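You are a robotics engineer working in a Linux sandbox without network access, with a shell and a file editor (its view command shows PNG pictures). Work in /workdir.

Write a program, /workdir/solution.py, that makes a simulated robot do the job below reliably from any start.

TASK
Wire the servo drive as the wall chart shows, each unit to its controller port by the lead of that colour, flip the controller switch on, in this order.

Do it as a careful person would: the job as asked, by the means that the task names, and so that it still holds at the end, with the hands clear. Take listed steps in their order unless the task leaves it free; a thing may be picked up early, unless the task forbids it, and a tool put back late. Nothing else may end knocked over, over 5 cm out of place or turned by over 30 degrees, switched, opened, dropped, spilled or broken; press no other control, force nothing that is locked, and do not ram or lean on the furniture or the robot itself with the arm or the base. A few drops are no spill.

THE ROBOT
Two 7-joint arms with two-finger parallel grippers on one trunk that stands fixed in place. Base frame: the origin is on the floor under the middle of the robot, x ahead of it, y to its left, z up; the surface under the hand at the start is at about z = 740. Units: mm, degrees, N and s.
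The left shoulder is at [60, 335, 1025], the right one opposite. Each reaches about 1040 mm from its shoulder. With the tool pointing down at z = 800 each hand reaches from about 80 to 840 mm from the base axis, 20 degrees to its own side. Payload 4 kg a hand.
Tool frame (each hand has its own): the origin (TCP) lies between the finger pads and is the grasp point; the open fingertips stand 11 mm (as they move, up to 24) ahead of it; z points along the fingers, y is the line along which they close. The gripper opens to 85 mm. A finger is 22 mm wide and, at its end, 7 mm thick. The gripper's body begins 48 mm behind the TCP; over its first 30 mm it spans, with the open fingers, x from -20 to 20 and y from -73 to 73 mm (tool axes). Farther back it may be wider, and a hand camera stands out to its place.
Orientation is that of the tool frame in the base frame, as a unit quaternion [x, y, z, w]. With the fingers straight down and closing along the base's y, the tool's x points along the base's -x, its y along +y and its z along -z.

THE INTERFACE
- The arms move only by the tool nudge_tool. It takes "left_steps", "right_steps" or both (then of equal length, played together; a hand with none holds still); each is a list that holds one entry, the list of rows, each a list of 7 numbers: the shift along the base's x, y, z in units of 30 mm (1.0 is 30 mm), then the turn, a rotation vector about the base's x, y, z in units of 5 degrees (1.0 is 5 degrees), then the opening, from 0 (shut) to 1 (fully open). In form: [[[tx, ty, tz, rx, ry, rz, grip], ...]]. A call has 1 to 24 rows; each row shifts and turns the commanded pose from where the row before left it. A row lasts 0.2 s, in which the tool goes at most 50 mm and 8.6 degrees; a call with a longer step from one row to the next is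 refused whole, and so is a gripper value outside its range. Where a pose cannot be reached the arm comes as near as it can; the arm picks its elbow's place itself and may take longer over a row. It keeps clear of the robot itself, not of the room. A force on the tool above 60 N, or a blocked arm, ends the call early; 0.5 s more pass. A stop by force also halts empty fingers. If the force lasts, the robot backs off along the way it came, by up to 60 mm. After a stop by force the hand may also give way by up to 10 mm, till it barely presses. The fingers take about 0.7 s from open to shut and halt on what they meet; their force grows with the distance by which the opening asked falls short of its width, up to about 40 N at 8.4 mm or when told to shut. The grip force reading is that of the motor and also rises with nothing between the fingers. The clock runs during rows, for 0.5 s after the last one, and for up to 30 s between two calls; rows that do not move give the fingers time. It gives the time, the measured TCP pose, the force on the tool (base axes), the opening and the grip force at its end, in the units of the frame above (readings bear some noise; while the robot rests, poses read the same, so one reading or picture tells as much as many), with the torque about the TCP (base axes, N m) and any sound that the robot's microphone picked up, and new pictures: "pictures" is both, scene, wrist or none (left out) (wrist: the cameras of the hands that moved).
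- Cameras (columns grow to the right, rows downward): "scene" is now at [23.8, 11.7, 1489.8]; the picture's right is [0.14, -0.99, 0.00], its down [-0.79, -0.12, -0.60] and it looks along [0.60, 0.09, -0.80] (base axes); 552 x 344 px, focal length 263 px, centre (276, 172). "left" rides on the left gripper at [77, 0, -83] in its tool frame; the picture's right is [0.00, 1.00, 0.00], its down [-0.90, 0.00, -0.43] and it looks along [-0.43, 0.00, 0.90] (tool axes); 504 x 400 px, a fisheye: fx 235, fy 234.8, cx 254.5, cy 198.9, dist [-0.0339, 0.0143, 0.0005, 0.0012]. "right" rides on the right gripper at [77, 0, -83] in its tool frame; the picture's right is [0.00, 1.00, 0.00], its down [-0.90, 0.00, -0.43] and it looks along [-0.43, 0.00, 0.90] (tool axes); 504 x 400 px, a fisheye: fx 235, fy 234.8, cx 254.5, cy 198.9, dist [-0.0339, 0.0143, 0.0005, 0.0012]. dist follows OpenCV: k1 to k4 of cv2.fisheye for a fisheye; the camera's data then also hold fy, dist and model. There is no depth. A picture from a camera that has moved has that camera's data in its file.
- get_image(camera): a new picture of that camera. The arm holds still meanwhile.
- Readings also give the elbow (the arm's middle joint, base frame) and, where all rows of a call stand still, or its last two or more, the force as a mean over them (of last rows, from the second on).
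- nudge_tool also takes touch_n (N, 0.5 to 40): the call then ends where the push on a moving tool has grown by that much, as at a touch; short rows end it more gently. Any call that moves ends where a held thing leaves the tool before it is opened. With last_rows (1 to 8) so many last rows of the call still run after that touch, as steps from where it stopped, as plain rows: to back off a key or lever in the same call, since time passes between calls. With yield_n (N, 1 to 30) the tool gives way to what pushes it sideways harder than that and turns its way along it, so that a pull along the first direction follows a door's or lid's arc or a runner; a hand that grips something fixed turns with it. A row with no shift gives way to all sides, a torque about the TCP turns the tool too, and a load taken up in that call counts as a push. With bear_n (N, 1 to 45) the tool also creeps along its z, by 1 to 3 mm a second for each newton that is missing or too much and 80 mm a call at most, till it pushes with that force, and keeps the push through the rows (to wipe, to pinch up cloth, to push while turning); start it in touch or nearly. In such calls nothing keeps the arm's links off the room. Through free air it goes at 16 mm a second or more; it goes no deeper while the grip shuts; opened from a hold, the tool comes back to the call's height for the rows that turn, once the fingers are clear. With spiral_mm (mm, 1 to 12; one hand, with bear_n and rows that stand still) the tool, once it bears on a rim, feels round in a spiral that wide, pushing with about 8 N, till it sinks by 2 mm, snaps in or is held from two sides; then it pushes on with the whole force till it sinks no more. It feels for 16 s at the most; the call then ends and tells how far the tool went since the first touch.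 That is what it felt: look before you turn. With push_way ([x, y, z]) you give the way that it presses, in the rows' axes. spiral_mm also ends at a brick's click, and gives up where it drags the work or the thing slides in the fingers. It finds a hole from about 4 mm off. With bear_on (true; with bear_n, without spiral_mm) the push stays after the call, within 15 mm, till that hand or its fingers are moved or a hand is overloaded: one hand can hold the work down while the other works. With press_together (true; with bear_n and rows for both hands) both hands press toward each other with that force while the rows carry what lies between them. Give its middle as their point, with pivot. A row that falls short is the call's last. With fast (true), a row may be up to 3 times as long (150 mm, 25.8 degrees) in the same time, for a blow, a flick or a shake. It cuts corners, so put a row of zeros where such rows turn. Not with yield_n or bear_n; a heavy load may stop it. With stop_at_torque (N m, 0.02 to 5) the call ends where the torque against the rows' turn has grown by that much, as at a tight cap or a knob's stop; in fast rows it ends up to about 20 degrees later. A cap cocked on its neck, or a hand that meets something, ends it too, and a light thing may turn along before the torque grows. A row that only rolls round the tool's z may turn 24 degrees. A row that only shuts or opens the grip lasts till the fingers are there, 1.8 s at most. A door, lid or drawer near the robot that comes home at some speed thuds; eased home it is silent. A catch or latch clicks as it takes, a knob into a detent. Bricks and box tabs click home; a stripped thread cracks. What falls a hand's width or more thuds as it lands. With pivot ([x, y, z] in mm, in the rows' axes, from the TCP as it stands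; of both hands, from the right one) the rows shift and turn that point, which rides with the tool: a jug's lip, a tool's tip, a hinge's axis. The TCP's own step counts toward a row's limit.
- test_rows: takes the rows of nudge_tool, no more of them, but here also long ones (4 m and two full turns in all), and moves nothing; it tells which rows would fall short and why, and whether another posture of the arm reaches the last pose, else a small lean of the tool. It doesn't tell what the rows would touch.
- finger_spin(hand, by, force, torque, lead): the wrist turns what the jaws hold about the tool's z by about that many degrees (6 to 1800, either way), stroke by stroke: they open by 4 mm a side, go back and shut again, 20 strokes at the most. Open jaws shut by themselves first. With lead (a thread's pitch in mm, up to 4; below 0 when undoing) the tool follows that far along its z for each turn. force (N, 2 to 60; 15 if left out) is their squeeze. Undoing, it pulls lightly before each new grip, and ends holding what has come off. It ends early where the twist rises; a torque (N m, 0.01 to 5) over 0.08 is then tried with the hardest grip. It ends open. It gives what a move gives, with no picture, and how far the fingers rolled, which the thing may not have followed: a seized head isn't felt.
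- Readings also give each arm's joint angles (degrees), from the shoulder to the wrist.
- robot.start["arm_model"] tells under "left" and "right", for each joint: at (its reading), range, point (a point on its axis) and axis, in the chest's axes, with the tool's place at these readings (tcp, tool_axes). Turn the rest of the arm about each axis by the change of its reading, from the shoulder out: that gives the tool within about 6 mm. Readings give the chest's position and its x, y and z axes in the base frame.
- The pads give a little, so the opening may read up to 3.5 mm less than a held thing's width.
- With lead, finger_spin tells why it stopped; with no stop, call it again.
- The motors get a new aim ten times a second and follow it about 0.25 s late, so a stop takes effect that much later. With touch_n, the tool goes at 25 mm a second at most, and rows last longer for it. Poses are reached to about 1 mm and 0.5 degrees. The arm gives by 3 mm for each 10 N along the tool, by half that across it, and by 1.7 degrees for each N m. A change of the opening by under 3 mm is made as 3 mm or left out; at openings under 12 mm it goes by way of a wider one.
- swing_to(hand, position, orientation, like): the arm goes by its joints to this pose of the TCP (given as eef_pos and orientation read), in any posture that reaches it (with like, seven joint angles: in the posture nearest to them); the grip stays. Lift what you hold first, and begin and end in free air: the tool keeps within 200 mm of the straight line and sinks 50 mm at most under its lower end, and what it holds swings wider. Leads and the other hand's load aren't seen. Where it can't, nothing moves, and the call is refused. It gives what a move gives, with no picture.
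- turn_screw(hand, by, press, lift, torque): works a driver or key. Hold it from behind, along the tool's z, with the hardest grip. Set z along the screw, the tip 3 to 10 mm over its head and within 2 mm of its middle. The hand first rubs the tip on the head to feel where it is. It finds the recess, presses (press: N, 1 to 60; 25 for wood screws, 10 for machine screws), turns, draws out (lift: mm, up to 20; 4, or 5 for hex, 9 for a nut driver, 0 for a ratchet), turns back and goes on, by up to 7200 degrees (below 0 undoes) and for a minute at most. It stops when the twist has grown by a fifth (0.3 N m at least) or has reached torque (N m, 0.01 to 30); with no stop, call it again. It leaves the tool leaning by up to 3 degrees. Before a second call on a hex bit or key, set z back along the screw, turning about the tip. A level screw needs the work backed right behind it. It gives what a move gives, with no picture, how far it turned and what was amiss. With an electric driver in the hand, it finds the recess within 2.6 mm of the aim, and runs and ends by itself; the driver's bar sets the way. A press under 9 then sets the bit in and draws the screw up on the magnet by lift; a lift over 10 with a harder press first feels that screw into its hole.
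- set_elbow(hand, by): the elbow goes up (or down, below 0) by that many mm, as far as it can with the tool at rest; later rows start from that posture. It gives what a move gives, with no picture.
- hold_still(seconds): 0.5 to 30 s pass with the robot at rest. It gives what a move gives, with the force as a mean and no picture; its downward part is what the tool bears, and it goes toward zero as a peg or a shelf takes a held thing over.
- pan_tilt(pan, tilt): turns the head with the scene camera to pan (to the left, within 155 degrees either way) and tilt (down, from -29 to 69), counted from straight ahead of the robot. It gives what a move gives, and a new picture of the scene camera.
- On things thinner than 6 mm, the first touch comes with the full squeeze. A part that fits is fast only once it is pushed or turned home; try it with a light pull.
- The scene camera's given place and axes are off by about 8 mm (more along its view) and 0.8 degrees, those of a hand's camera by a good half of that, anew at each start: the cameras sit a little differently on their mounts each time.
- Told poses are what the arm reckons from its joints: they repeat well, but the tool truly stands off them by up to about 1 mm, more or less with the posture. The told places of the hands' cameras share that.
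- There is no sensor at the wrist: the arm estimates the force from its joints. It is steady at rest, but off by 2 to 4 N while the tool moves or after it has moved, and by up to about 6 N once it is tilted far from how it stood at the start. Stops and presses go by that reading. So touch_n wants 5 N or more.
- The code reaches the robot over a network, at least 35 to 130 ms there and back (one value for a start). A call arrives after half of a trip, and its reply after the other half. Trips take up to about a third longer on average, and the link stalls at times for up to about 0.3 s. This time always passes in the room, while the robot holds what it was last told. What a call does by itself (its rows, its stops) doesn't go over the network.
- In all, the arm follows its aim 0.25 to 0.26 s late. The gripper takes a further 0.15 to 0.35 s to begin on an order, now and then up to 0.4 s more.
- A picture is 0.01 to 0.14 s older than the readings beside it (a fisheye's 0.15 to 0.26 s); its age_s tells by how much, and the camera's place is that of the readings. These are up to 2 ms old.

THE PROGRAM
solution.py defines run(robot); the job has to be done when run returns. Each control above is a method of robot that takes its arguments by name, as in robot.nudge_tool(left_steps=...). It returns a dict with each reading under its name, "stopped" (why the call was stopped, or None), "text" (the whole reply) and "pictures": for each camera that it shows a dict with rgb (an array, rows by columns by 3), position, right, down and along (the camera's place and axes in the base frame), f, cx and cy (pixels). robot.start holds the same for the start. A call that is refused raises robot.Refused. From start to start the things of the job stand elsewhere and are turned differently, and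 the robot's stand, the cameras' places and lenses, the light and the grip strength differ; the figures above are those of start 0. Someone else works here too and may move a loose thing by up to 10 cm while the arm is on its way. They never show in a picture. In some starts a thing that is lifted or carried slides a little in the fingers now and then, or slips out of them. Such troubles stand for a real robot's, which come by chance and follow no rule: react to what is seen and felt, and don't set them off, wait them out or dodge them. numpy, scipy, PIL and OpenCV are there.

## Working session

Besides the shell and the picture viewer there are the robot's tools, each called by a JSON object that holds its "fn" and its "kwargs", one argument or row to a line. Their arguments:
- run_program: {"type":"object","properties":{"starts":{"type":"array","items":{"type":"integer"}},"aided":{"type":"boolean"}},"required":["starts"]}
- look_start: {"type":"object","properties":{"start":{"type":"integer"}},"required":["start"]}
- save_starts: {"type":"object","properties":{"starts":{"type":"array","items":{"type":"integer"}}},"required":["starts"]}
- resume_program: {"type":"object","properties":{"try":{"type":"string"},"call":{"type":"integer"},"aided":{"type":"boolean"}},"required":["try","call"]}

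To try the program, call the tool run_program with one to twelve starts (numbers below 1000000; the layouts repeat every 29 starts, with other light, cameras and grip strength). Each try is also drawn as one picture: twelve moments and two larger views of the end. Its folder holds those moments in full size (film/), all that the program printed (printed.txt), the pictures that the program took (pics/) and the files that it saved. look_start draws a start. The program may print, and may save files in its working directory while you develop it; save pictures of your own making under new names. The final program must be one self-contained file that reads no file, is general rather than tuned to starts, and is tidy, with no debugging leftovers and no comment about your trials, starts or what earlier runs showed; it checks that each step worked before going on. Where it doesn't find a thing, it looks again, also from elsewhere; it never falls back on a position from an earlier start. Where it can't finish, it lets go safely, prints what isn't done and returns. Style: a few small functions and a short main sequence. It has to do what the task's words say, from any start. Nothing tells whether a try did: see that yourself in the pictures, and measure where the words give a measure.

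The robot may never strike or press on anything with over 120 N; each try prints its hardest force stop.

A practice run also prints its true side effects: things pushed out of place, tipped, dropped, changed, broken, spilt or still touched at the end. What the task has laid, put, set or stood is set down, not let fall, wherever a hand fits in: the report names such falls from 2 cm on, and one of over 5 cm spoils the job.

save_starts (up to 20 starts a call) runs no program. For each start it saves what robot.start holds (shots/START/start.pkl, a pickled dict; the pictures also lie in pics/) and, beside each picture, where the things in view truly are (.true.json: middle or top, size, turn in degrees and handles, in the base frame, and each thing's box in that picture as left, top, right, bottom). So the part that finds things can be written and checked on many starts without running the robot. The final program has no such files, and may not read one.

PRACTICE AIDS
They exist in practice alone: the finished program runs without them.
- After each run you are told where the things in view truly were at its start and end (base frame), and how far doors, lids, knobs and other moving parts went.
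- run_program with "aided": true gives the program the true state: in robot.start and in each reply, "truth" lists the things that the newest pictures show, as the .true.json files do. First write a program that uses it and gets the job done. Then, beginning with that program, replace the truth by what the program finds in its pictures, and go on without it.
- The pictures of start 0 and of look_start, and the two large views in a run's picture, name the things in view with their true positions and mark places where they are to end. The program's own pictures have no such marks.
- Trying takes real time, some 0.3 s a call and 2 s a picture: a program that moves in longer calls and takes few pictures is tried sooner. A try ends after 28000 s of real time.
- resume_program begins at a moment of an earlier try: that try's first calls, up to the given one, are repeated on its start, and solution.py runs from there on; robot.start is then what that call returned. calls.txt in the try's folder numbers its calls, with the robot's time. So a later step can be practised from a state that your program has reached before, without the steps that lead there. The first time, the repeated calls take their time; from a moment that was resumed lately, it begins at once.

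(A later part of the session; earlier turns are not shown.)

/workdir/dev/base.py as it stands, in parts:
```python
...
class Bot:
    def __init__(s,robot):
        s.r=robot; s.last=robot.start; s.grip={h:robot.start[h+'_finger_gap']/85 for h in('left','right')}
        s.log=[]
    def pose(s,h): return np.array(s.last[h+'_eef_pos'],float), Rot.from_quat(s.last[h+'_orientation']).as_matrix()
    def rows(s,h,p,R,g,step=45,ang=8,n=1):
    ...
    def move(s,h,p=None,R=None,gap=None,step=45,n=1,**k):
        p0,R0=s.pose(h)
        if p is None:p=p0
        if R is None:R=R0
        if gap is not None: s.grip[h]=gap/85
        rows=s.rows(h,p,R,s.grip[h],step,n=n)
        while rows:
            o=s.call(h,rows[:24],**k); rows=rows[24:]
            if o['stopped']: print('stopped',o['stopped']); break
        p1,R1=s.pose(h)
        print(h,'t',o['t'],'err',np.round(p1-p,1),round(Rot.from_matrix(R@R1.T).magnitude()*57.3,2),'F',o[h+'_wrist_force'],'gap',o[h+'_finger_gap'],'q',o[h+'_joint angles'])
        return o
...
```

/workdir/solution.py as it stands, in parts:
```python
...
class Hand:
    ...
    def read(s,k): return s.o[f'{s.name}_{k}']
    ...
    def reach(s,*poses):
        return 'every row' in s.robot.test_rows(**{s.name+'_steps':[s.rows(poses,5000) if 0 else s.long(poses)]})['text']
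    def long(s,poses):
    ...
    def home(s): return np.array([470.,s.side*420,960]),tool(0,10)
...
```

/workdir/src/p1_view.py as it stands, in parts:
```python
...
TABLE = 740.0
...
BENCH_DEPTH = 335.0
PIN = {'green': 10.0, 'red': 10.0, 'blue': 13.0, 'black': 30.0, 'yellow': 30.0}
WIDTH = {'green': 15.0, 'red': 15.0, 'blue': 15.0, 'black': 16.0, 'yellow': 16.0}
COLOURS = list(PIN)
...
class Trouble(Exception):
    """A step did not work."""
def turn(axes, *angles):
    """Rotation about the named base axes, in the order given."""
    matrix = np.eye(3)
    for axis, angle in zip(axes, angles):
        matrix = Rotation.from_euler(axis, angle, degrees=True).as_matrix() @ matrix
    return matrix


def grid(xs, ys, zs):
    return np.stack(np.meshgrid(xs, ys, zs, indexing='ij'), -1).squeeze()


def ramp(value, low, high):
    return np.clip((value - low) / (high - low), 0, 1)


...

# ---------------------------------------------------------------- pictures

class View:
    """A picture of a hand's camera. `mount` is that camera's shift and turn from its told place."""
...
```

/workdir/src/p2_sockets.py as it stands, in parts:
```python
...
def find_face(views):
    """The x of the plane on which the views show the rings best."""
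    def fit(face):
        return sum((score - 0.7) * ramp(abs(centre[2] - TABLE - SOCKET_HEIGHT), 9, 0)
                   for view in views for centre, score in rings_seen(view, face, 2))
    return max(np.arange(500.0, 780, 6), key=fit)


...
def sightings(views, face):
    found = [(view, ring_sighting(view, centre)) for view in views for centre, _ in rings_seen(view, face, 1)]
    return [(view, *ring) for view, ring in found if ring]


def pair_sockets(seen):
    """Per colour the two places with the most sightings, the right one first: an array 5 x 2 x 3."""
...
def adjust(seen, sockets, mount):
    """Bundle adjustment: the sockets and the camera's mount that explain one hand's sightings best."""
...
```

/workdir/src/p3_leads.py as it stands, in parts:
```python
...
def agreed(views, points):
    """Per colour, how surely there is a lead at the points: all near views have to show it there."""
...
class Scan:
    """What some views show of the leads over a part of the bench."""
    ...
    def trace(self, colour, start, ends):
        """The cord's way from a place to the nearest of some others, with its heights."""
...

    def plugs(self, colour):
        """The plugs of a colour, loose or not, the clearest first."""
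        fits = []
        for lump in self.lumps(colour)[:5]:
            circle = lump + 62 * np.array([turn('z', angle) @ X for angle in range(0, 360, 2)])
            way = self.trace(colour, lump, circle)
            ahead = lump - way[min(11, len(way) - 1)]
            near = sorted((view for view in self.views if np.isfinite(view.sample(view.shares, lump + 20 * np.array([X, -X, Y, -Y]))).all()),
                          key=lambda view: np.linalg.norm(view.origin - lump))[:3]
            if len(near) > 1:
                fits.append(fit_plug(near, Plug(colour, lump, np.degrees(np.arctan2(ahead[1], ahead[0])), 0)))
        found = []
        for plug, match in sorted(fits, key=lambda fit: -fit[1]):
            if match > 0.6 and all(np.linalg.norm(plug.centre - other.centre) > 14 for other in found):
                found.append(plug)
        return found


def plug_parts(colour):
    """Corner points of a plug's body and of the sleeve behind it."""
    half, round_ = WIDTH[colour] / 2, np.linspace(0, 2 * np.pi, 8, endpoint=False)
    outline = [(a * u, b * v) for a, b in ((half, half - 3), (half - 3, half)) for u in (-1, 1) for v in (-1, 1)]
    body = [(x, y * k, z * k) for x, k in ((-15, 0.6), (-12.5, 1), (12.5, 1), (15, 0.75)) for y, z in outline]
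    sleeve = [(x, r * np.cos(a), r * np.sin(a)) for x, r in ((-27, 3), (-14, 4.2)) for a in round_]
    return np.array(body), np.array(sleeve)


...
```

```bash
cd /workdir; python3 - <<'E'
s=open('src/p3_leads.py').read()
s=s.replace("for x, k in ((-15, 0.6), (-12.5, 1), (12.5, 1), (15, 0.75))","for x, k in ((-15, 0.6), (-11.5, 1), (15, 1))")
s=s.replace('''    def plugs(self, colour):
        """The plugs of a colour, loose or not, the clearest first."""
''','''    def room(self, colour, points):
        """How far points are, seen from above, from the leads of other colours (60 at most)."""
        others = np.delete(self.plan, COLOURS.index(colour), 2).max(2).ravel() > 0.5
        return np.minimum(cKDTree(self.places[others]).query(points[..., :2])[0], 60)

    def plugs(self, colour):
        """The plugs of a colour, loose or not, the clearest first."""
''')
open('src/p3_leads.py','w').write(s)
E
cat > src/p4_hand.py <<'E'

# ---------------------------------------------------------------- arms

def tool(yaw=0, lean=15):
    """The tool's axes: fingers down, their tips ahead by `lean`, the camera behind them."""
    return turn('yz', -lean, yaw) @ np.diag([-1.0, 1, -1])


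class Hand:
    """One arm. A pose is a pair of a place and the tool's axes."""

    def __init__(self, robot, name):
        self.robot, self.name, self.side = robot, name, 1 if name == 'left' else -1
        self.reply, self.opening, self.heard = robot.start, 85.0, ''
        self.mount, self.sockets = np.zeros(6), None
        self.home = (np.array([420.0, self.side * 420, TABLE + 280]), tool())

    place = property(lambda self: np.array(self.reply[self.name + '_eef_pos']))
    axes = property(lambda self: Rotation.from_quat(self.reply[self.name + '_orientation']).as_matrix())
    force = property(lambda self: np.array(self.reply[self.name + '_wrist_force']))
    gap = property(lambda self: self.reply[self.name + '_finger_gap'])

    def row(self, shift=(0, 0, 0), rotation=(0, 0, 0)):
        return np.r_[np.divide(shift, 30), np.divide(rotation, 5), self.opening / 85].tolist()

    def rows(self, poses, step, swing):
        rows, (place, axes) = [], (self.place, self.axes)
        for next_place, next_axes in poses:
            shift, rotation = next_place - place, Rotation.from_matrix(next_axes @ axes.T).as_rotvec(degrees=True)
            count = int(max(np.linalg.norm(shift) / step, np.linalg.norm(rotation) / swing)) + 1
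            rows += [self.row(shift / count, rotation / count)] * count
            place, axes = next_place, next_axes
        return rows

    def play(self, rows, **options):
        """Runs rows; tells whether they ran to their end."""
        for first in range(0, len(rows), 24):
            self.reply = self.robot.nudge_tool(**{self.name + '_steps': [rows[first:first + 24]]}, **options)
            self.heard += ''.join(line for line in self.reply['text'].splitlines() if line.startswith('heard'))
            if self.reply['stopped']:
                return False
        return True

    def move(self, *poses, step=45, rest=2, **options):
        """Goes through poses; tells whether the hand got to the last one."""
        ran = self.play(self.rows(poses, step, 8) + [self.row()] * rest, **options)
        return ran and np.linalg.norm(self.place - poses[-1][0]) < 8

    def shift(self, by, step=25, rest=2, **options):
        return self.move((self.place + by, self.axes), step=step, rest=rest, **options)

    def grip(self, opening):
        if opening != self.opening:
            self.opening = opening
            self.play([self.row()] * 3)

    def reaches(self, *poses):
        rows = self.rows(poses, np.inf, np.inf)
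        return 'every row' in self.robot.test_rows(**{self.name + '_steps': [rows]})['text']

    def look(self):
        return View(self.robot.get_image(camera=self.name)['pictures'][self.name], self.mount)

    def look_from(self, poses):
        """Pictures from those of the poses that the arm gets to."""
        return [self.look() for pose in poses if self.reaches(pose) and self.move(pose)]

    def rise(self):
        """Lifts the hand clear of leads and units."""
        if self.place[2] < TABLE + 105:
            self.shift(Z * (TABLE + 115 - self.place[2]), rest=0)

    def park(self):
        if np.linalg.norm(self.place - self.home[0]) > 30:
            self.rise()
            self.move(self.home, rest=0)

    def unfold(self):
        """Takes the posture with the wrist bent backward, in which the hand can turn both ways."""
        for lean in (50, 35, 65):
            self.move((np.array([500.0, self.side * 330, TABLE + 280]), tool(0, lean)))
            try:
                self.reply = self.robot.swing_to(hand=self.name, position=self.home[0].tolist(),
                                                 orientation=Rotation.from_matrix(self.home[1]).as_quat().tolist(),
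                                                 like=[-40, 25, -40, 105, -150, -45, -20])
                return
            except self.robot.Refused:
                continue


class Bench:
    """The two hands, and what they have seen of the bench."""

    def __init__(self, robot):
        self.hands = [Hand(robot, 'left'), Hand(robot, 'right')]
        self.sockets = None
        self.filled = {colour: [False, False] for colour in COLOURS}
        self.last_seen = {}

    face = property(lambda self: self.sockets[0, 0, 0])

    def use(self, hand):
        for other in self.hands:
            if other is not hand:
                other.park()
        hand.rise()
        return hand

    def nearest(self, y):
        """The hands, first the one on the side of y."""
        return self.hands if y > 0 else self.hands[::-1]

    def find_sockets(self):
        """Finds the row of sockets, then lets each hand measure it and its own camera."""
        far = {hand: [] for hand in self.hands}
        for x in (440, 390, 490):
            for hand in self.hands:
                far[hand] += self.use(hand).look_from([(np.array([x, hand.side * y, TABLE + 260]), tool(0, 25)) for y in (300, 100)])
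            views = sum(far.values(), [])
            self.sockets = pair_sockets(sightings(views, find_face(views)))
            if self.sockets is not None:
                break
        else:
            raise Trouble('the ten sockets were not found')
        rough = self.sockets
        for hand in self.hands[::-1]:
            row = sorted(rough.reshape(-1, 3), key=lambda socket: -hand.side * socket[1])
            turns = [((row[0] + row[1]) / 2, turn('xz', roll, yaw)) for roll, yaw in ((0, 35), (30, 0), (0, -35), (-30, 0))]
            turns += [(row[3], turn('xz', roll * hand.side, yaw * hand.side)) for roll, yaw in ((0, 20), (-30, 0), (15, -35))]
            poses = [(socket + about @ [-80, 0, 65], about @ tool()) for socket, about in turns]
            views = far[hand] + self.use(hand).look_from(poses)
            hand.sockets = rough
            for _ in range(2):
                hand.sockets, hand.mount[:] = adjust(sightings(views, hand.sockets[0, 0, 0]), hand.sockets, hand.mount)
        left, right = (hand.sockets for hand in self.hands)
        self.sockets = np.where(left[..., 1:2] > 0, left, right)

    def survey(self, y_from=-np.inf, y_to=np.inf):
        """Scans the bench between two values of y from above."""
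        right_end, left_end = self.sockets[..., 1].min() - 75, self.sockets[..., 1].max() + 145
        y_from, y_to = max(y_from, right_end), min(y_to, left_end)
        ys = np.linspace(y_from + 30, y_to - 30, max(int((y_to - y_from) / 80), 5))
        places = [np.array([self.face - (243 if k % 2 else 73), y, TABLE + 177]) for k, y in enumerate(ys)]
        views = []
        for hand in sorted(self.hands, key=lambda hand: abs(hand.place[1])):
            own = sorted((place for place in places if self.nearest(place[1])[0] is hand), key=lambda place: abs(place[1]))
            if own:
                self.use(hand).grip(30)
                views += hand.look_from([(place, tool(0, 0)) for place in own])
        return Scan(views, (self.face - 440, y_from), (self.face - 2, y_to))

    def inspect(self, hand, point):
        """Scans the surroundings of a point from near by."""
        self.use(hand).grip(30)
        poses = [(point + [0, 65 * hand.side, 105], tool()), (point + [0, -65 * hand.side, 105], tool()), (point + [45, 0, 110], tool(0, 0))]
        poses = [(np.array([min(x, self.face - 45), y, max(z, TABLE + 110)]), axes) for (x, y, z), axes in poses]
        views = hand.look_from(poses)
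        if len(views) < 3:
            views += hand.look_from([(place + [-25, 110 * hand.side, 20], axes) for place, axes in poses[1:]])
        if len(views) < 2:
            raise Trouble('no near view could be had')
        return Scan(views, point - 90, np.minimum(point + 90, [self.face - 2, np.inf, np.inf]))

    def in_socket(self, plug):
        off = self.sockets[COLOURS.index(plug.colour)] - plug.centre
        return bool(((off[:, 0] < 26) & (np.hypot(off[:, 1], off[:, 2]) < 14)).any())

    def lead_in(self, scan, colour):
        """The loose plugs of a lead and the way of its cord from the first of them, or None."""
        anchors = self.sockets[COLOURS.index(colour)][self.filled[colour]] - 45 * X
        plugs = [plug for plug in scan.plugs(colour) if not self.in_socket(plug)][:2 - len(anchors)]
        if len(plugs) + len(anchors) < 2:
            return None
        plugs.sort(key=lambda plug: plug.centre[1])
        way = scan.trace(colour, plugs[0].centre, anchors if len(anchors) else plugs[1].centre)
        self.last_seen[colour] = way[:, 1].min(), way[:, 1].max()
        return Lead(colour, plugs, way, scan)

    def find_lead(self, colour):
        """Looks for a lead where it last was, then all over the bench."""
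        low, high = self.last_seen.get(colour, (-np.inf, np.inf))
        lead = self.lead_in(self.survey(low - 110, high + 110), colour) or self.lead_in(self.survey(), colour)
        if lead is None:
            raise Trouble(f'the {colour} lead was not found')
        return lead

E
cat > src/p5_work.py <<'E'

# ---------------------------------------------------------------- handling

Lead = namedtuple('Lead', 'colour plugs way scan')
GRASP = np.array([-7.0, 0, 20])


class Blocked(Trouble):
    """A plug cannot be taken as it lies."""


def clear_of_units(bench, pose):
    """Whether the gripper and its camera stay in front of the units, or above them."""
    corners = np.vstack([grid([-11, 11], [-23, 23], 24).reshape(-1, 3), grid([-22, 22], [-60, 60], -48).reshape(-1, 3),
                         grid([-62, 98], [-15, 15], -82).reshape(-1, 3)]) @ pose[1].T + pose[0]
    return bool(((corners[:, 0] < bench.face - 4) | (corners[:, 2] > TABLE + 125)).all())


def obstacles(scan, colour, pose, opening, own_radius):
    """How much of the room that the fingers pass on their way down is taken by leads."""
    reach = opening / 2 + 8
    body = grid(np.arange(-12, 12.1, 3), np.linspace(-reach, reach, 19), [23, 20]).reshape(-1, 3)
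    points = (body @ pose[1].T + pose[0])[None] + Z * np.arange(0, 60, 3.0)[:, None, None]
    shares = agreed(scan.views, points)
    shares[:, abs(body[:, 1]) < own_radius, COLOURS.index(colour)] = 0
    return int((shares.max(2) > 0.6).any(0).sum())


def descend_and_grip(hand, pose, opening):
    """Comes down on a pose from above and shuts the fingers."""
    place, axes = pose
    hand.grip(opening)
    if not (hand.move((place + 90 * Z, axes), (place + 45 * Z, axes)) and hand.move(pose, step=5, touch_n=9)):
        if np.linalg.norm(hand.place - place) > 2.5:
            raise Blocked('the fingers met something on their way down')
    hand.grip(0)


def set_down(hand, pose):
    """Lowers what the hand holds to a pose, or till it rests on something, and lets go."""
    hand.move((pose[0] + 35 * Z, pose[1]), step=20, rest=0)
    hand.move(pose, step=5, touch_n=8)
    hand.grip(26)
    hand.rise()


def free_place(bench, scan, colour, near):
    """A place close to `near` where a plug can lie flat with room for the fingers."""
    places = grid(np.arange(-60, 61, 10.0), np.arange(-60, 61, 10.0), 0).reshape(-1, 3) + [*near[:2], TABLE + WIDTH[colour] / 2]
    places[:, 0] = places[:, 0].clip(bench.face - 270, bench.face - 70 - PIN[colour])
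    room = scan.room(colour, places[:, None] + X * np.arange(-30, 20 + PIN[colour], 10)[:, None]).min(1)
    return places[(np.minimum(room, 35) - 0.1 * np.linalg.norm(places - near, axis=1)).argmax()]


def plug_grasp(bench, scan, plug):
    """The pose and opening with which the fingers meet nothing but the plug, and the TCP's offset from it."""
    if abs(plug.pitch) < 3.5 and plug.centre[2] < TABLE + 11:
        plug = plug._replace(centre=np.r_[plug.centre[:2], TABLE + WIDTH[plug.colour] / 2], pitch=0)
    choices = []
    for offset, opening in [(GRASP + [along, 0, up], opening) for up in (0, 3.5) for along in (0, -4) for opening in (30, 23)]:
        pose = (plug.centre + plug.axes @ offset, plug.axes @ tool())
        if clear_of_units(bench, pose):
            choices.append((max(obstacles(scan, plug.colour, pose, opening, 13), 3), pose, opening, offset))
    if not choices or min(choice[0] for choice in choices) > 14:
        raise Blocked(f'the {plug.colour} plug has no room round it')
    return min(choices, key=lambda choice: choice[0])[1:]


def feel_for_hole(hand, seated, pin):
    """Touches the socket at one spot after another. Yields each time that the pin has gone in."""
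    spots = grid(0, np.arange(-2, 3) * 2.5, np.arange(-3, 4) * 2.5).reshape(-1, 3)
    for spot in sorted(spots, key=lambda spot: np.hypot(1.4 * spot[1], spot[2]))[:17]:
        front = (seated + spot - (pin + 6) * X, tool())
        hand.move(front, step=10)
        hand.move(front, rest=1)
        hand.shift((pin + 12) * X, step=2, touch_n=10)
        if hand.place[0] - (seated[0] - pin) > 2.5:
            yield
        hand.shift(X * (front[0][0] - 4 - hand.place[0]), step=8, rest=1)


def push_home(hand):
    """Pushes straight on until the plug snaps in, then takes the push off. Tells whether it snapped."""
    for _ in range(14):
        if 'snap' in hand.heard or hand.force[0] < -46:
            break
        hand.shift(4 * X, step=2)
    for _ in range(3):
        if hand.force[0] < -5:
            hand.shift(0.5 * hand.force[0] * X, step=6)
    return 'snap' in hand.heard


def plug_in(bench, seen, end):
    """Takes a plug from the bench and seats it in one of its two sockets."""
    colour, pin = seen.colour, PIN[seen.colour]

    def route(hand, pose, offset):
        seated = hand.sockets[COLOURS.index(colour), end] - 15 * X + offset
        return [(pose[0] + 90 * Z, pose[1]), pose, (pose[0] + 70 * Z, pose[1]),
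                (seated + [-pin - 20, 0, 45], tool()), (seated - (pin + 8) * X, tool()), (seated, tool())]
    rough = (seen.centre + seen.axes @ GRASP, seen.axes @ tool())
    hands = bench.nearest(seen.centre[1] + bench.sockets[COLOURS.index(colour), end, 1])
    hand = next((hand for hand in hands if bench.use(hand).reaches(*route(hand, rough, GRASP))), None)
    if hand is None:
        raise Blocked(f'no hand reaches both the {colour} plug and its socket')
    scan = bench.inspect(hand, seen.centre)
    plug = next((plug for plug in scan.plugs(colour) if np.linalg.norm(plug.centre - seen.centre) < 25), None)
    if plug is None:
        raise Trouble(f'the {colour} plug is no longer where it was')
    pose, opening, offset = plug_grasp(bench, scan, plug)
    *_, lifted, over, front, seated = route(hand, pose, offset)
    descend_and_grip(hand, pose, opening)
    if abs(hand.gap - WIDTH[colour]) > 2:
        hand.grip(opening)
        raise Blocked(f'the fingers did not close on the {colour} plug alone')
    hand.heard = ''
    if hand.move(lifted, over, front, step=10, touch_n=14):
        for _ in feel_for_hole(hand, seated[0], pin):
            if push_home(hand):
                hand.grip(26)
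                hand.shift([-6, 0, 60])
                bench.filled[colour][end] = True
                return
    if hand.gap > 5:
        hand.shift([-15, 0, 25])
        set_down(hand, (free_place(bench, scan, colour, plug.centre) + offset, tool()))
    raise Trouble(f'the {colour} plug did not go in')


def run_along(way):
    return np.r_[0, np.cumsum(np.linalg.norm(np.diff(way[:, :2], axis=0), axis=1))]


def cord_grasp(bench, lead, index):
    """Looks closely at the cord near a point of its way. Gives a hand, its pose, its opening and the point's run."""
    run = run_along(lead.way)
    hand = bench.nearest(lead.way[index, 1])[0]
    scan = bench.inspect(hand, lead.way[index])
    ends = np.searchsorted(run, run[index] + np.array([-55, 55])).clip(0, len(run) - 1)
    way = scan.trace(lead.colour, *lead.way[ends])
    choices = []
    for k in range(8, len(way) - 8, 3):
        along = way[k + 5] - way[k - 5]
        place = np.r_[way[k, :2], max(way[k, 2] - 7, TABLE + 0.5 if way[k, 0] > bench.face - BENCH_DEPTH - 25 else 0) + 24]
        yaw = (np.degrees(np.arctan2(along[1], along[0])) + 90) % 180 - 90
        pose = (place, tool(yaw, 0))
        if clear_of_units(bench, pose) and agreed(scan.views, way[None, k - 5:k + 5])[..., COLOURS.index(lead.colour)].mean() > 0.3:
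            choices += [(obstacles(scan, lead.colour, pose, opening, 8) + 0.1 * abs(k - len(way) / 2), pose, opening) for opening in (20, 13)]
    if not choices or min(choice[0] for choice in choices) > 12:
        raise Trouble(f'the {lead.colour} cord has no room round it')
    return hand, *min(choices, key=lambda choice: choice[0])[1:]


def relay(bench, lead, target):
    """Lifts a lead by its cord and lays it down with its loose plugs at `target`, pointing at the sockets."""
    run = run_along(lead.way)
    wanted = run[-1] / 2 if len(lead.plugs) == 2 else 90
    merit = np.minimum(lead.scan.room(lead.colour, lead.way), 18) - 0.08 * abs(run - wanted) - 99 * (np.minimum(run, run[-1] - run) < 50)
    index = merit.argmax()
    _, (place, axes), opening = cord_grasp(bench, lead, index)
    origin = np.mean([plug.centre for plug in lead.plugs], 0)
    ahead = origin - lead.way[np.searchsorted(run, wanted).clip(0, len(run) - 1)]
    swing = turn('z', -np.degrees(np.arctan2(ahead[1], ahead[0])))
    height = (max(run[index], run[-1] - run[index]) if len(lead.plugs) == 2 else run[index]) + PIN[lead.colour] + 50
    inward = (origin - place) * [0.6, 0.6, 0]
    arc = [place + inward * (1 - np.cos(a)) + Z * height * np.sin(a) for a in np.radians([15, 40, 65, 90])]
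    for hand, axes in [(hand, turn('z', half) @ axes) for hand in bench.nearest(place[1] + target[1]) for half in (0, 180)]:
        start = [(place + 90 * Z, turn('z', 0) @ axes), (place, axes)]
        up = [(point, axes) for point in arc]
        down = [(target + swing @ (point - origin), swing @ axes) for point in [*arc[::-1], place]]
        down[-1][0][2] = TABLE + 30
        if bench.use(hand).reaches(*start, *up, *down):
            break
    else:
        raise Trouble(f'no hand can carry the {lead.colour} lead')
    descend_and_grip(hand, (place, axes), opening)
    hand.move(*up, step=20, rest=0)
    hand.move(down[0], step=20, rest=8)
    hand.move(*down[1:-1], step=15, rest=0)
    set_down(hand, down[-1])
    bench.last_seen[lead.colour] = target[1] - 70, target[1] + 70

E
cat > src/p6_main.py <<'E'

# ---------------------------------------------------------------- the job

def waiting_limit(bench, colour):
    """The y to the left of which a lead has to wait, so that no lead wired before it comes to lie over it."""
    return bench.sockets[:COLOURS.index(colour), :, 1].max(initial=-np.inf) + 25


def waiting_place(bench, lead, others):
    """Where to lay a lead: left of its limit, its plugs clear of others, and off the leads wired before it."""
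    left_end = bench.sockets[..., 1].max() + 65
    right_end = max(waiting_limit(bench, lead.colour) + 70, bench.sockets[..., 1].min() + 40)
    places = grid(bench.face - np.arange(70, 150, 10.0) - PIN[lead.colour], np.arange(right_end, left_end, 10), TABLE + 8).reshape(-1, 3)
    plugs = places[:, None] + grid([-15, 15], [-55, 55], 0).reshape(-1, 3)
    cost = 0.06 * abs(places[:, 1] - bench.sockets[COLOURS.index(lead.colour), :, 1].mean())
    cost -= 0.4 * np.minimum(lead.scan.room(lead.colour, plugs).min(1), 30)
    for other in others:
        for plug in other.plugs:
            cost -= np.minimum(np.linalg.norm(plugs - plug.centre, axis=2).min(1), 50)
        if COLOURS.index(other.colour) < COLOURS.index(lead.colour) and not must_move(bench, other, []):
            cost += 25 * ramp(other.way[:, 1].max() - (places[:, 1] - 70), -15, 5)
    return places[cost.argmin()]


def must_move(bench, lead, later):
    """Whether a lead would be covered by one wired before it, or may be caught under one wired after it."""
    covered = (lead.way[:, 0] > bench.face - 220) & (lead.way[:, 1] < waiting_limit(bench, lead.colour))
    return covered.any() or any(cKDTree(other.way[:, :2]).query(lead.way[:, :2])[0].min() < 5 for other in later)


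def sort_leads(bench):
    """Lays the leads out so that each lies on top, and uncovered, when its turn comes."""
    leads = None
    for k in range(len(COLOURS) - 1, 0, -1):
        later = COLOURS[k + 1:]
        for _ in range(3):
            if leads is None:
                scan = bench.survey()
                leads = {colour: lead for colour in COLOURS if (lead := bench.lead_in(scan, colour))}
            lead = leads.pop(COLOURS[k], None)
            others = list(leads.values())
            if lead is not None and not must_move(bench, lead, [other for other in others if other.colour in later]):
                leads[lead.colour] = lead
                break
            leads = None
            try:
                if lead is not None:
                    relay(bench, lead, waiting_place(bench, lead, others))
                    later = []
            except Trouble as trouble:
                print(trouble)


def next_plug(bench, lead):
    """Which loose plug goes into which socket now, so that the lead neither crosses itself nor is dragged far."""
    if len(lead.plugs) == 1:
        return lead.plugs[0], bench.filled[lead.colour].index(False)
    sockets = bench.sockets[COLOURS.index(lead.colour)]
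    right, left = (plug.centre for plug in lead.plugs)
    costs = [np.linalg.norm(sockets[0] - left) + 500 * (sockets[0, 1] > left[1] - 45),
             np.linalg.norm(sockets[1] - right) + 500 * (sockets[1, 1] < right[1] + 45)]
    end = int(np.argmin(costs))
    return lead.plugs[end], end


def wire(bench, colour):
    for _ in range(8):
        if all(bench.filled[colour]):
            return
        try:
            lead = bench.find_lead(colour)
            try:
                plug_in(bench, *next_plug(bench, lead))
            except Blocked as trouble:
                print(trouble)
                relay(bench, lead, waiting_place(bench, lead, []) if len(lead.plugs) == 2
                      else free_place(bench, lead.scan, colour, lead.plugs[0].centre))
        except Trouble as trouble:
            print(trouble)


def run(robot):
    bench = Bench(robot)
    for hand in bench.hands:
        hand.unfold()
    bench.find_sockets()
    sort_leads(bench)
    for colour in COLOURS:
        wire(bench, colour)
    for hand in bench.hands:
        hand.park()
E
cat > src/dbg.py <<'E'


# ================================================================ debug shim
import time as _time, functools as _ft, builtins as _bi
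np.set_printoptions(precision=1, suppress=True, linewidth=220)
_LOG = open('log.txt', 'w'); _S = {'n': 0, 't': 0, 'depth': 0, 'truth': None}
def _log(*a): _bi.print('%4d %6.1f' % (_S['n'], _S['t']), ' ' * _S['depth'], *a, file=_LOG, flush=True)
def print(*a): _log('PRINT', *a); _bi.print('%.0f' % _S['t'], *a)
def _fmt(v):
    if isinstance(v, Plug): return f'{v.colour}{v.centre} yaw {v.yaw:.0f} pitch {v.pitch:.1f}'
    if isinstance(v, Lead): return f'Lead({[_fmt(p) for p in v.plugs]} len {run_along(v.way)[-1]:.0f})'
    if isinstance(v, Hand): return v.name
    if isinstance(v, (Bench, Scan, View)): return ''
    if isinstance(v, np.ndarray): return str(v.ravel()) if v.size != 9 else 'yaw%.0f' % np.degrees(np.arctan2(-v[0, 1], v[1, 1]))
    if isinstance(v, (list, tuple)): return '(' + ' '.join(filter(None, map(_fmt, v))) + ')'
    return '%.1f' % v if isinstance(v, float) else str(v)
def _wrap(owner, name, pre=True, args=True):
    f = getattr(owner, name) if owner else globals()[name]
    @_ft.wraps(f)
    def g(*a, **k):
        A = _fmt(a) if args else ''
        if pre: _log('>', name, A)
        _S['depth'] += 1
        try: r = f(*a, **k)
        except Trouble as e:
            _S['depth'] -= 1; _log('!', name, e); raise
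        _S['depth'] -= 1
        if r is not None and not isinstance(r, Scan): _log('<', name, '' if pre else A, _fmt(r))
        return r
    setattr(owner, name, g) if owner else globals().__setitem__(name, g)
class _Robot:
    def __init__(s, r): s.r, s.start, s.Refused = r, r.start, r.Refused
    def __getattr__(s, name):
        def call(**k):
            _S['n'] += 1
            o = getattr(s.r, name)(**k); _S['t'] = o.get('t', _S['t']); _S['truth'] = o.get('truth', _S['truth'])
            if name == 'nudge_tool':
                h = 'left' if 'left_steps' in k else 'right'
                extra = [l[:140] for l in o['text'].split('\n') if l and not l.startswith(('t:', 'left_', 'right_', 'chest', 'head', 'left joints', 'right joints'))]
                R = Rotation.from_quat(o[h + '_orientation']).as_matrix()
                _log('.', h[0], o[h + '_eef_pos'], 'lean %.1f' % np.degrees(np.arcsin(-R[2, 0])), 'F', o[h + '_wrist_force'], 'gap', o[h + '_finger_gap'], *extra)
            if name == 'test_rows' and 'every row' not in o['text']: _log('. test', o['text'][:150].replace('\n', ' '))
            return o
        return call
_fs = Bench.find_sockets
def _find_sockets(s):
    _fs(s)
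    for h in s.hands: _log('MOUNT', h.name, h.mount.round(3).tolist(), 'SOCKETS', h.sockets[0, 0, [0, 2]], h.sockets[..., 1].ravel())
Bench.find_sockets = _find_sockets
for _n in ('relay', 'plug_in', 'set_down', 'descend_and_grip', 'push_home', 'switch_on', 'feel_for_hole'):
    if _n in globals(): _wrap(None, _n)
for _n in ('plug_grasp', 'cord_grasp', 'find_knob', 'is_seated', 'held_shift'):
    if _n in globals(): _wrap(None, _n, pre=False)
_wrap(Bench, 'survey'); _wrap(Bench, 'inspect'); _wrap(Bench, 'lead_in', pre=False)
_run = run
def run(robot):
    try: _run(_Robot(robot))
    except Exception:
        import traceback; _log(traceback.format_exc()); raise
E
cat > build.sh <<'E'
#!/bin/sh
cat src/p1_view.py src/p2_sockets.py src/p3_leads.py src/p4_hand.py src/p5_work.py src/p6_main.py > solution.py
[ "$1" = final ] || cat src/dbg.py $1 >> solution.py
python3 -m py_compile solution.py && wc -l solution.py
E
chmod +x build.sh; ./build.sh
```

```text
820 solution.py
```

{"fn": "run_program", "kwargs": {
  "starts": [29,43]
}}

```text
start 29: the program ran to its end; ended at 2183 s after 1749 calls; force stops 0; side effects: none; picture: runs/012_start29/film.png
truly, at the start (base frame, mm): black lead middle [460.0, -147.0, 745.0]; black plug middle [588.0, -84.0, 748.0], turned -86.0 degrees; black plug middle [597.0, -192.0, 748.0], turned -89.0 degrees; yellow lead middle [444.0, 310.0, 743.0]; yellow plug middle [587.0, 309.0, 748.0], turned -113.0 degrees; yellow plug middle [544.0, 207.0, 748.0], turned -113.0 degrees; blue lead middle [437.0, -3.0, 744.0]; blue plug middle [513.0, 112.0, 748.0], turned -55.0 degrees; blue plug middle [570.0, 16.0, 747.0], turned -59.0 degrees; green lead middle [493.0, -141.0, 743.0]; green plug middle [625.0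, -134.0, 747.0], turned -111.0 degrees; green plug middle [587.0, -238.0, 747.0], turned -110.0 degrees; red lead middle [481.0, 15.0, 744.0]; red plug middle [606.0, 74.0, 747.0], turned -89.0 degrees; red plug middle [600.0, -40.0, 747.0], turned -84.0 degrees; controller switch middle [715.0, -40.0, 848.0], turned to 0.0 degrees (shut 0.0, open 90.0)
truly, at the end (base frame, mm): black lead middle [504.0, -8.0, 758.0]; black plug middle [642.0, -84.0, 748.0], turned 101.0 degrees; black plug middle [597.0, 149.0, 748.0], turned 128.0 degrees; yellow lead middle [571.0, 211.0, 777.0]; yellow plug middle [677.0, 60.0, 786.0], turned 55.0 degrees; yellow plug middle [677.0, 355.0, 786.0], turned 90.0 degrees; blue lead middle [469.0, -9.0, 753.0]; blue plug middle [561.0, 74.0, 749.0], turned -174.0 degrees; blue plug middle [536.0, 54.0, 751.0], turned 104.0 degrees; green lead middle [563.0, -158.0, 763.0]; green plug middle [667.0, -20.0, 786.0], turned -89.0 degrees; green plug middle [667.0, -270.0, 786.0], turned -90.0 degrees; red lead middle [574.0, -192.0, 763.0]; red plug middle [666.0, -60.0, 786.0], turned -89.0 degrees; red plug middle [667.0, -352.0, 786.0], turned -91.0 degrees; controller switch middle [715.0, -40.0, 848.0], turned to 0.0 degrees (shut 0.0, open 90.0)
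truly, parts that move: controller switch turns from 0 (shut) to 90 (open) degrees: 0 at the start, 0 to 0 on the way, 0 at the end
221 no hand can carry the black lead
269 no hand can carry the black lead
430 the red cord has no room round it
897 the fingers did not close on the blue plug alone
1090 the blue plug did not go in
1239 the blue plug did not go in
1274 the fingers did not close on the blue plug alone
1346 the fingers did not close on the blue plug alone
1538 the blue plug did not go in
1584 the blue lead was not found
1633 the blue lead was not found
1662 the black plug has no room round it
1749 the black lead was not found
1798 the black lead was not found
1847 the black lead was not found
1896 the black lead was not found
1944 the black lead was not found
1993 the black lead was not found
2043 the black lead was not found

start 43: the program ran to its end; ended at 1892 s after 1421 calls; force stops 0; side effects: none; picture: runs/012_start43/film.png
truly, at the start (base frame, mm): black lead middle [444.0, -213.0, 744.0]; black plug middle [568.0, -141.0, 748.0], turned -81.0 degrees; black plug middle [581.0, -251.0, 748.0], turned -85.0 degrees; yellow lead middle [452.0, 379.0, 743.0]; yellow plug middle [596.0, 372.0, 748.0], turned -115.0 degrees; yellow plug middle [549.0, 272.0, 748.0], turned -115.0 degrees; blue lead middle [425.0, 118.0, 743.0]; blue plug middle [548.0, 176.0, 747.0], turned -89.0 degrees; blue plug middle [550.0, 66.0, 747.0], turned -89.0 degrees; green lead middle [466.0, -328.0, 744.0]; green plug middle [600.0, -323.0, 747.0], turned -111.0 degrees; green plug middle [558.0, -425.0, 747.0], turned -111.0 degrees; red lead middle [504.0, -14.0, 743.0]; red plug middle [635.0, 13.0, 747.0], turned -103.0 degrees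; red plug middle [611.0, -95.0, 747.0], turned -103.0 degrees; controller switch middle [715.0, -90.0, 848.0], turned to 0.0 degrees (shut 0.0, open 90.0)
truly, at the end (base frame, mm): black lead middle [456.0, -183.0, 776.0]; black plug middle [539.0, -169.0, 749.0], turned -99.0 degrees; black plug middle [512.0, -86.0, 750.0], turned -23.0 degrees; yellow lead middle [571.0, 157.0, 761.0]; yellow plug middle [676.0, 305.0, 786.0], turned -90.0 degrees; yellow plug middle [677.0, 10.0, 786.0], turned -90.0 degrees; blue lead middle [552.0, -126.0, 761.0]; blue plug middle [668.0, -30.0, 786.0], turned -90.0 degrees; blue plug middle [668.0, -214.0, 786.0], turned -90.0 degrees; green lead middle [561.0, -195.0, 761.0]; green plug middle [667.0, -70.0, 786.0], turned -90.0 degrees; green plug middle [667.0, -320.0, 786.0], turned -91.0 degrees; red lead middle [575.0, -263.0, 768.0]; red plug middle [667.0, -110.0, 786.0], turned -90.0 degrees; red plug middle [666.0, -401.0, 785.0], turned -91.0 degrees; controller switch middle [715.0, -90.0, 848.0], turned to 0.0 degrees (shut 0.0, open 90.0)
truly, parts that move: controller switch turns from 0 (shut) to 90 (open) degrees: 0 at the start, 0 to 0 on the way, 0 at the end
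188 no hand can carry the black lead
234 no hand can carry the black lead
283 no hand can carry the black lead
1164 the red plug did not go in
1422 the black plug has no room round it
1432 the black cord has no room round it
1456 the black plug has no room round it
1466 the black cord has no room round it
1491 the black plug has no room round it
1502 the black cord has no room round it
1526 the black plug has no room round it
1537 the black cord has no room round it
1561 the black plug has no room round it
1571 the black cord has no room round it
1596 the black plug has no room round it
1607 the black cord has no room round it
1631 the black plug has no room round it
1744 the fingers did not close on the black plug alone
1755 the black cord has no room round it
```

```bash
cd /workdir; grep -v '^ *[0-9]* *[0-9.]* *\. [lr] ' runs/012_start43/log.txt | sed -n 1,32p | cut -c1-230
```

```text
  88  135.0  MOUNT left [6.008, 3.261, 5.848, -0.225, 0.173, 0.097] SOCKETS [685.  785.4] [-321.9  -71.5 -402.3 -112.  -216.5  -31.5   48.7  169.2    8.4  304.5]
  88  135.0  MOUNT right [1.284, 4.202, -4.841, 0.016, -0.019, 0.174] SOCKETS [683.7 787.2] [-322.1  -71.3 -404.4 -111.6 -216.8  -31.3   48.9  169.7    8.4  299. ]
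  88  135.0  > survey ()
 124  172.0  < lead_in (green) Lead(['green[ 559.4 -427.4  748. ] yaw -21 pitch -0.3', 'green[ 601.4 -325.8  748.8] yaw -21 pitch 0.4'] len 458)
 124  172.0  < lead_in (red) Lead(['red[613.1 -96.3 747.9] yaw -13 pitch 0.6', 'red[638.3  11.5 746.7] yaw -12 pitch 1.5'] len 460)
 124  172.0  < lead_in (blue) Lead(['blue[551.2  65.1 746.8] yaw 1 pitch -0.5', 'blue[548.9 175.5 747. ] yaw 1 pitch 0.1'] len 463)
 124  172.0  < lead_in (black) Lead(['black[ 573.5 -253.6  747.2] yaw 5 pitch -2.6', 'black[ 560.7 -143.7  746.5] yaw 11 pitch 1.9'] len 461)
 124  172.0  < lead_in (yellow) Lead(['yellow[541.6 276.4 747.8] yaw -25 pitch -1.5', 'yellow[588.4 375.8 748.9] yaw -25 pitch -1.1'] len 457)
 124  172.0  > relay (Lead(['black[ 573.5 -253.6  747.2] yaw 5 pitch -2.6', 'black[ 560.7 -143.7  746.5] yaw 11 pitch 1.9'] len 461) [513.7 283.7 748. ])
 124  172.0    > inspect (right [ 371.7 -225.4  745.5])
 133  185.8   < cord_grasp (Lead(['black[ 573.5 -253.6  747.2] yaw 5 pitch -2.6', 'black[ 560.7 -143.7  746.5] yaw 11 pitch 1.9'] len 461) 111) (right ([ 371.7 -221.4  764.5] yaw90) 20)
 135  188.3   . test left hand would fall short: row 5, 6, 7 (row 5: joint 4 at its end (1 is at the shoulder); short by 7.0 mm and 0.0 degrees; another posture of the arm
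 136  188.3   . test left hand would fall short: row 5, 6, 7 (row 5: joint 4 at its end (1 is at the shoulder); short by 11.0 mm and 0.0 degrees; another posture of the ar
 137  188.3   . test right hand would fall short: row 7, 8, 9 (row 7: joint 4, 6 at its end (1 is at the shoulder); short by 100.0 mm and 2.0 degrees; another posture of t
 138  188.3   . test right hand would fall short: row 7, 8, 9 (row 7: joint 4, 6 at its end (1 is at the shoulder); short by 107.0 mm and 1.0 degrees; another posture of t
 138  188.3  ! relay no hand can carry the black lead
 138  188.3  PRINT no hand can carry the black lead
 138  188.3  > survey ()
 172  218.1  < lead_in (green) Lead(['green[ 559.4 -427.5  748.4] yaw -21 pitch -0.1', 'green[ 601.4 -326.   749. ] yaw -21 pitch 0.6'] len 458)
 172  218.1  < lead_in (red) Lead(['red[613.3 -96.3 747.4] yaw -13 pitch 0.4', 'red[638.   11.6 747. ] yaw -12 pitch 1.0'] len 459)
 172  218.1  < lead_in (blue) Lead(['blue[550.8  65.  747.3] yaw 1 pitch 0.1', 'blue[549.1 175.  746.8] yaw 1 pitch 0.3'] len 463)
 172  218.1  < lead_in (black) Lead(['black[ 573.7 -253.8  747.1] yaw 5 pitch -3.2', 'black[ 560.7 -143.8  745.9] yaw 10 pitch 1.4'] len 459)
 172  218.1  < lead_in (yellow) Lead(['yellow[541.6 276.1 747.2] yaw -25 pitch -1.8', 'yellow[588.4 375.8 748. ] yaw -25 pitch -0.8'] len 458)
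 172  218.1  > relay (Lead(['black[ 573.7 -253.8  747.1] yaw 5 pitch -3.2', 'black[ 560.7 -143.8  745.9] yaw 10 pitch 1.4'] len 459) [513.7 283.7 748. ])
 172  218.1    > inspect (right [ 371.7 -225.4  745.1])
 181  231.5   < cord_grasp (Lead(['black[ 573.7 -253.8  747.1] yaw 5 pitch -3.2', 'black[ 560.7 -143.8  745.9] yaw 10 pitch 1.4'] len 459) 111) (right ([ 371.7 -221.4  764.5] yaw-90) 20)
 183  234.1   . test left hand would fall short: row 5, 6, 7 (row 5: joint 4 at its end (1 is at the shoulder); short by 8.0 mm and 0.0 degrees; another posture of the arm
 184  234.1   . test left hand would fall short: row 5, 6, 7 (row 5: joint 4 at its end (1 is at the shoulder); short by 10.0 mm and 0.0 degrees; another posture of the ar
 185  234.1   . test right hand would fall short: row 7, 8, 9 (row 7: joint 4, 6 at its end (1 is at the shoulder); short by 101.0 mm and 2.0 degrees; another posture of t
 186  234.1   . test right hand would fall short: row 7, 8, 9 (row 7: joint 4, 6 at its end (1 is at the shoulder); short by 100.0 mm and 2.0 degrees; another posture of t
 186  234.1  ! relay no hand can carry the black lead
 186  234.1  PRINT no hand can carry the black lead
```

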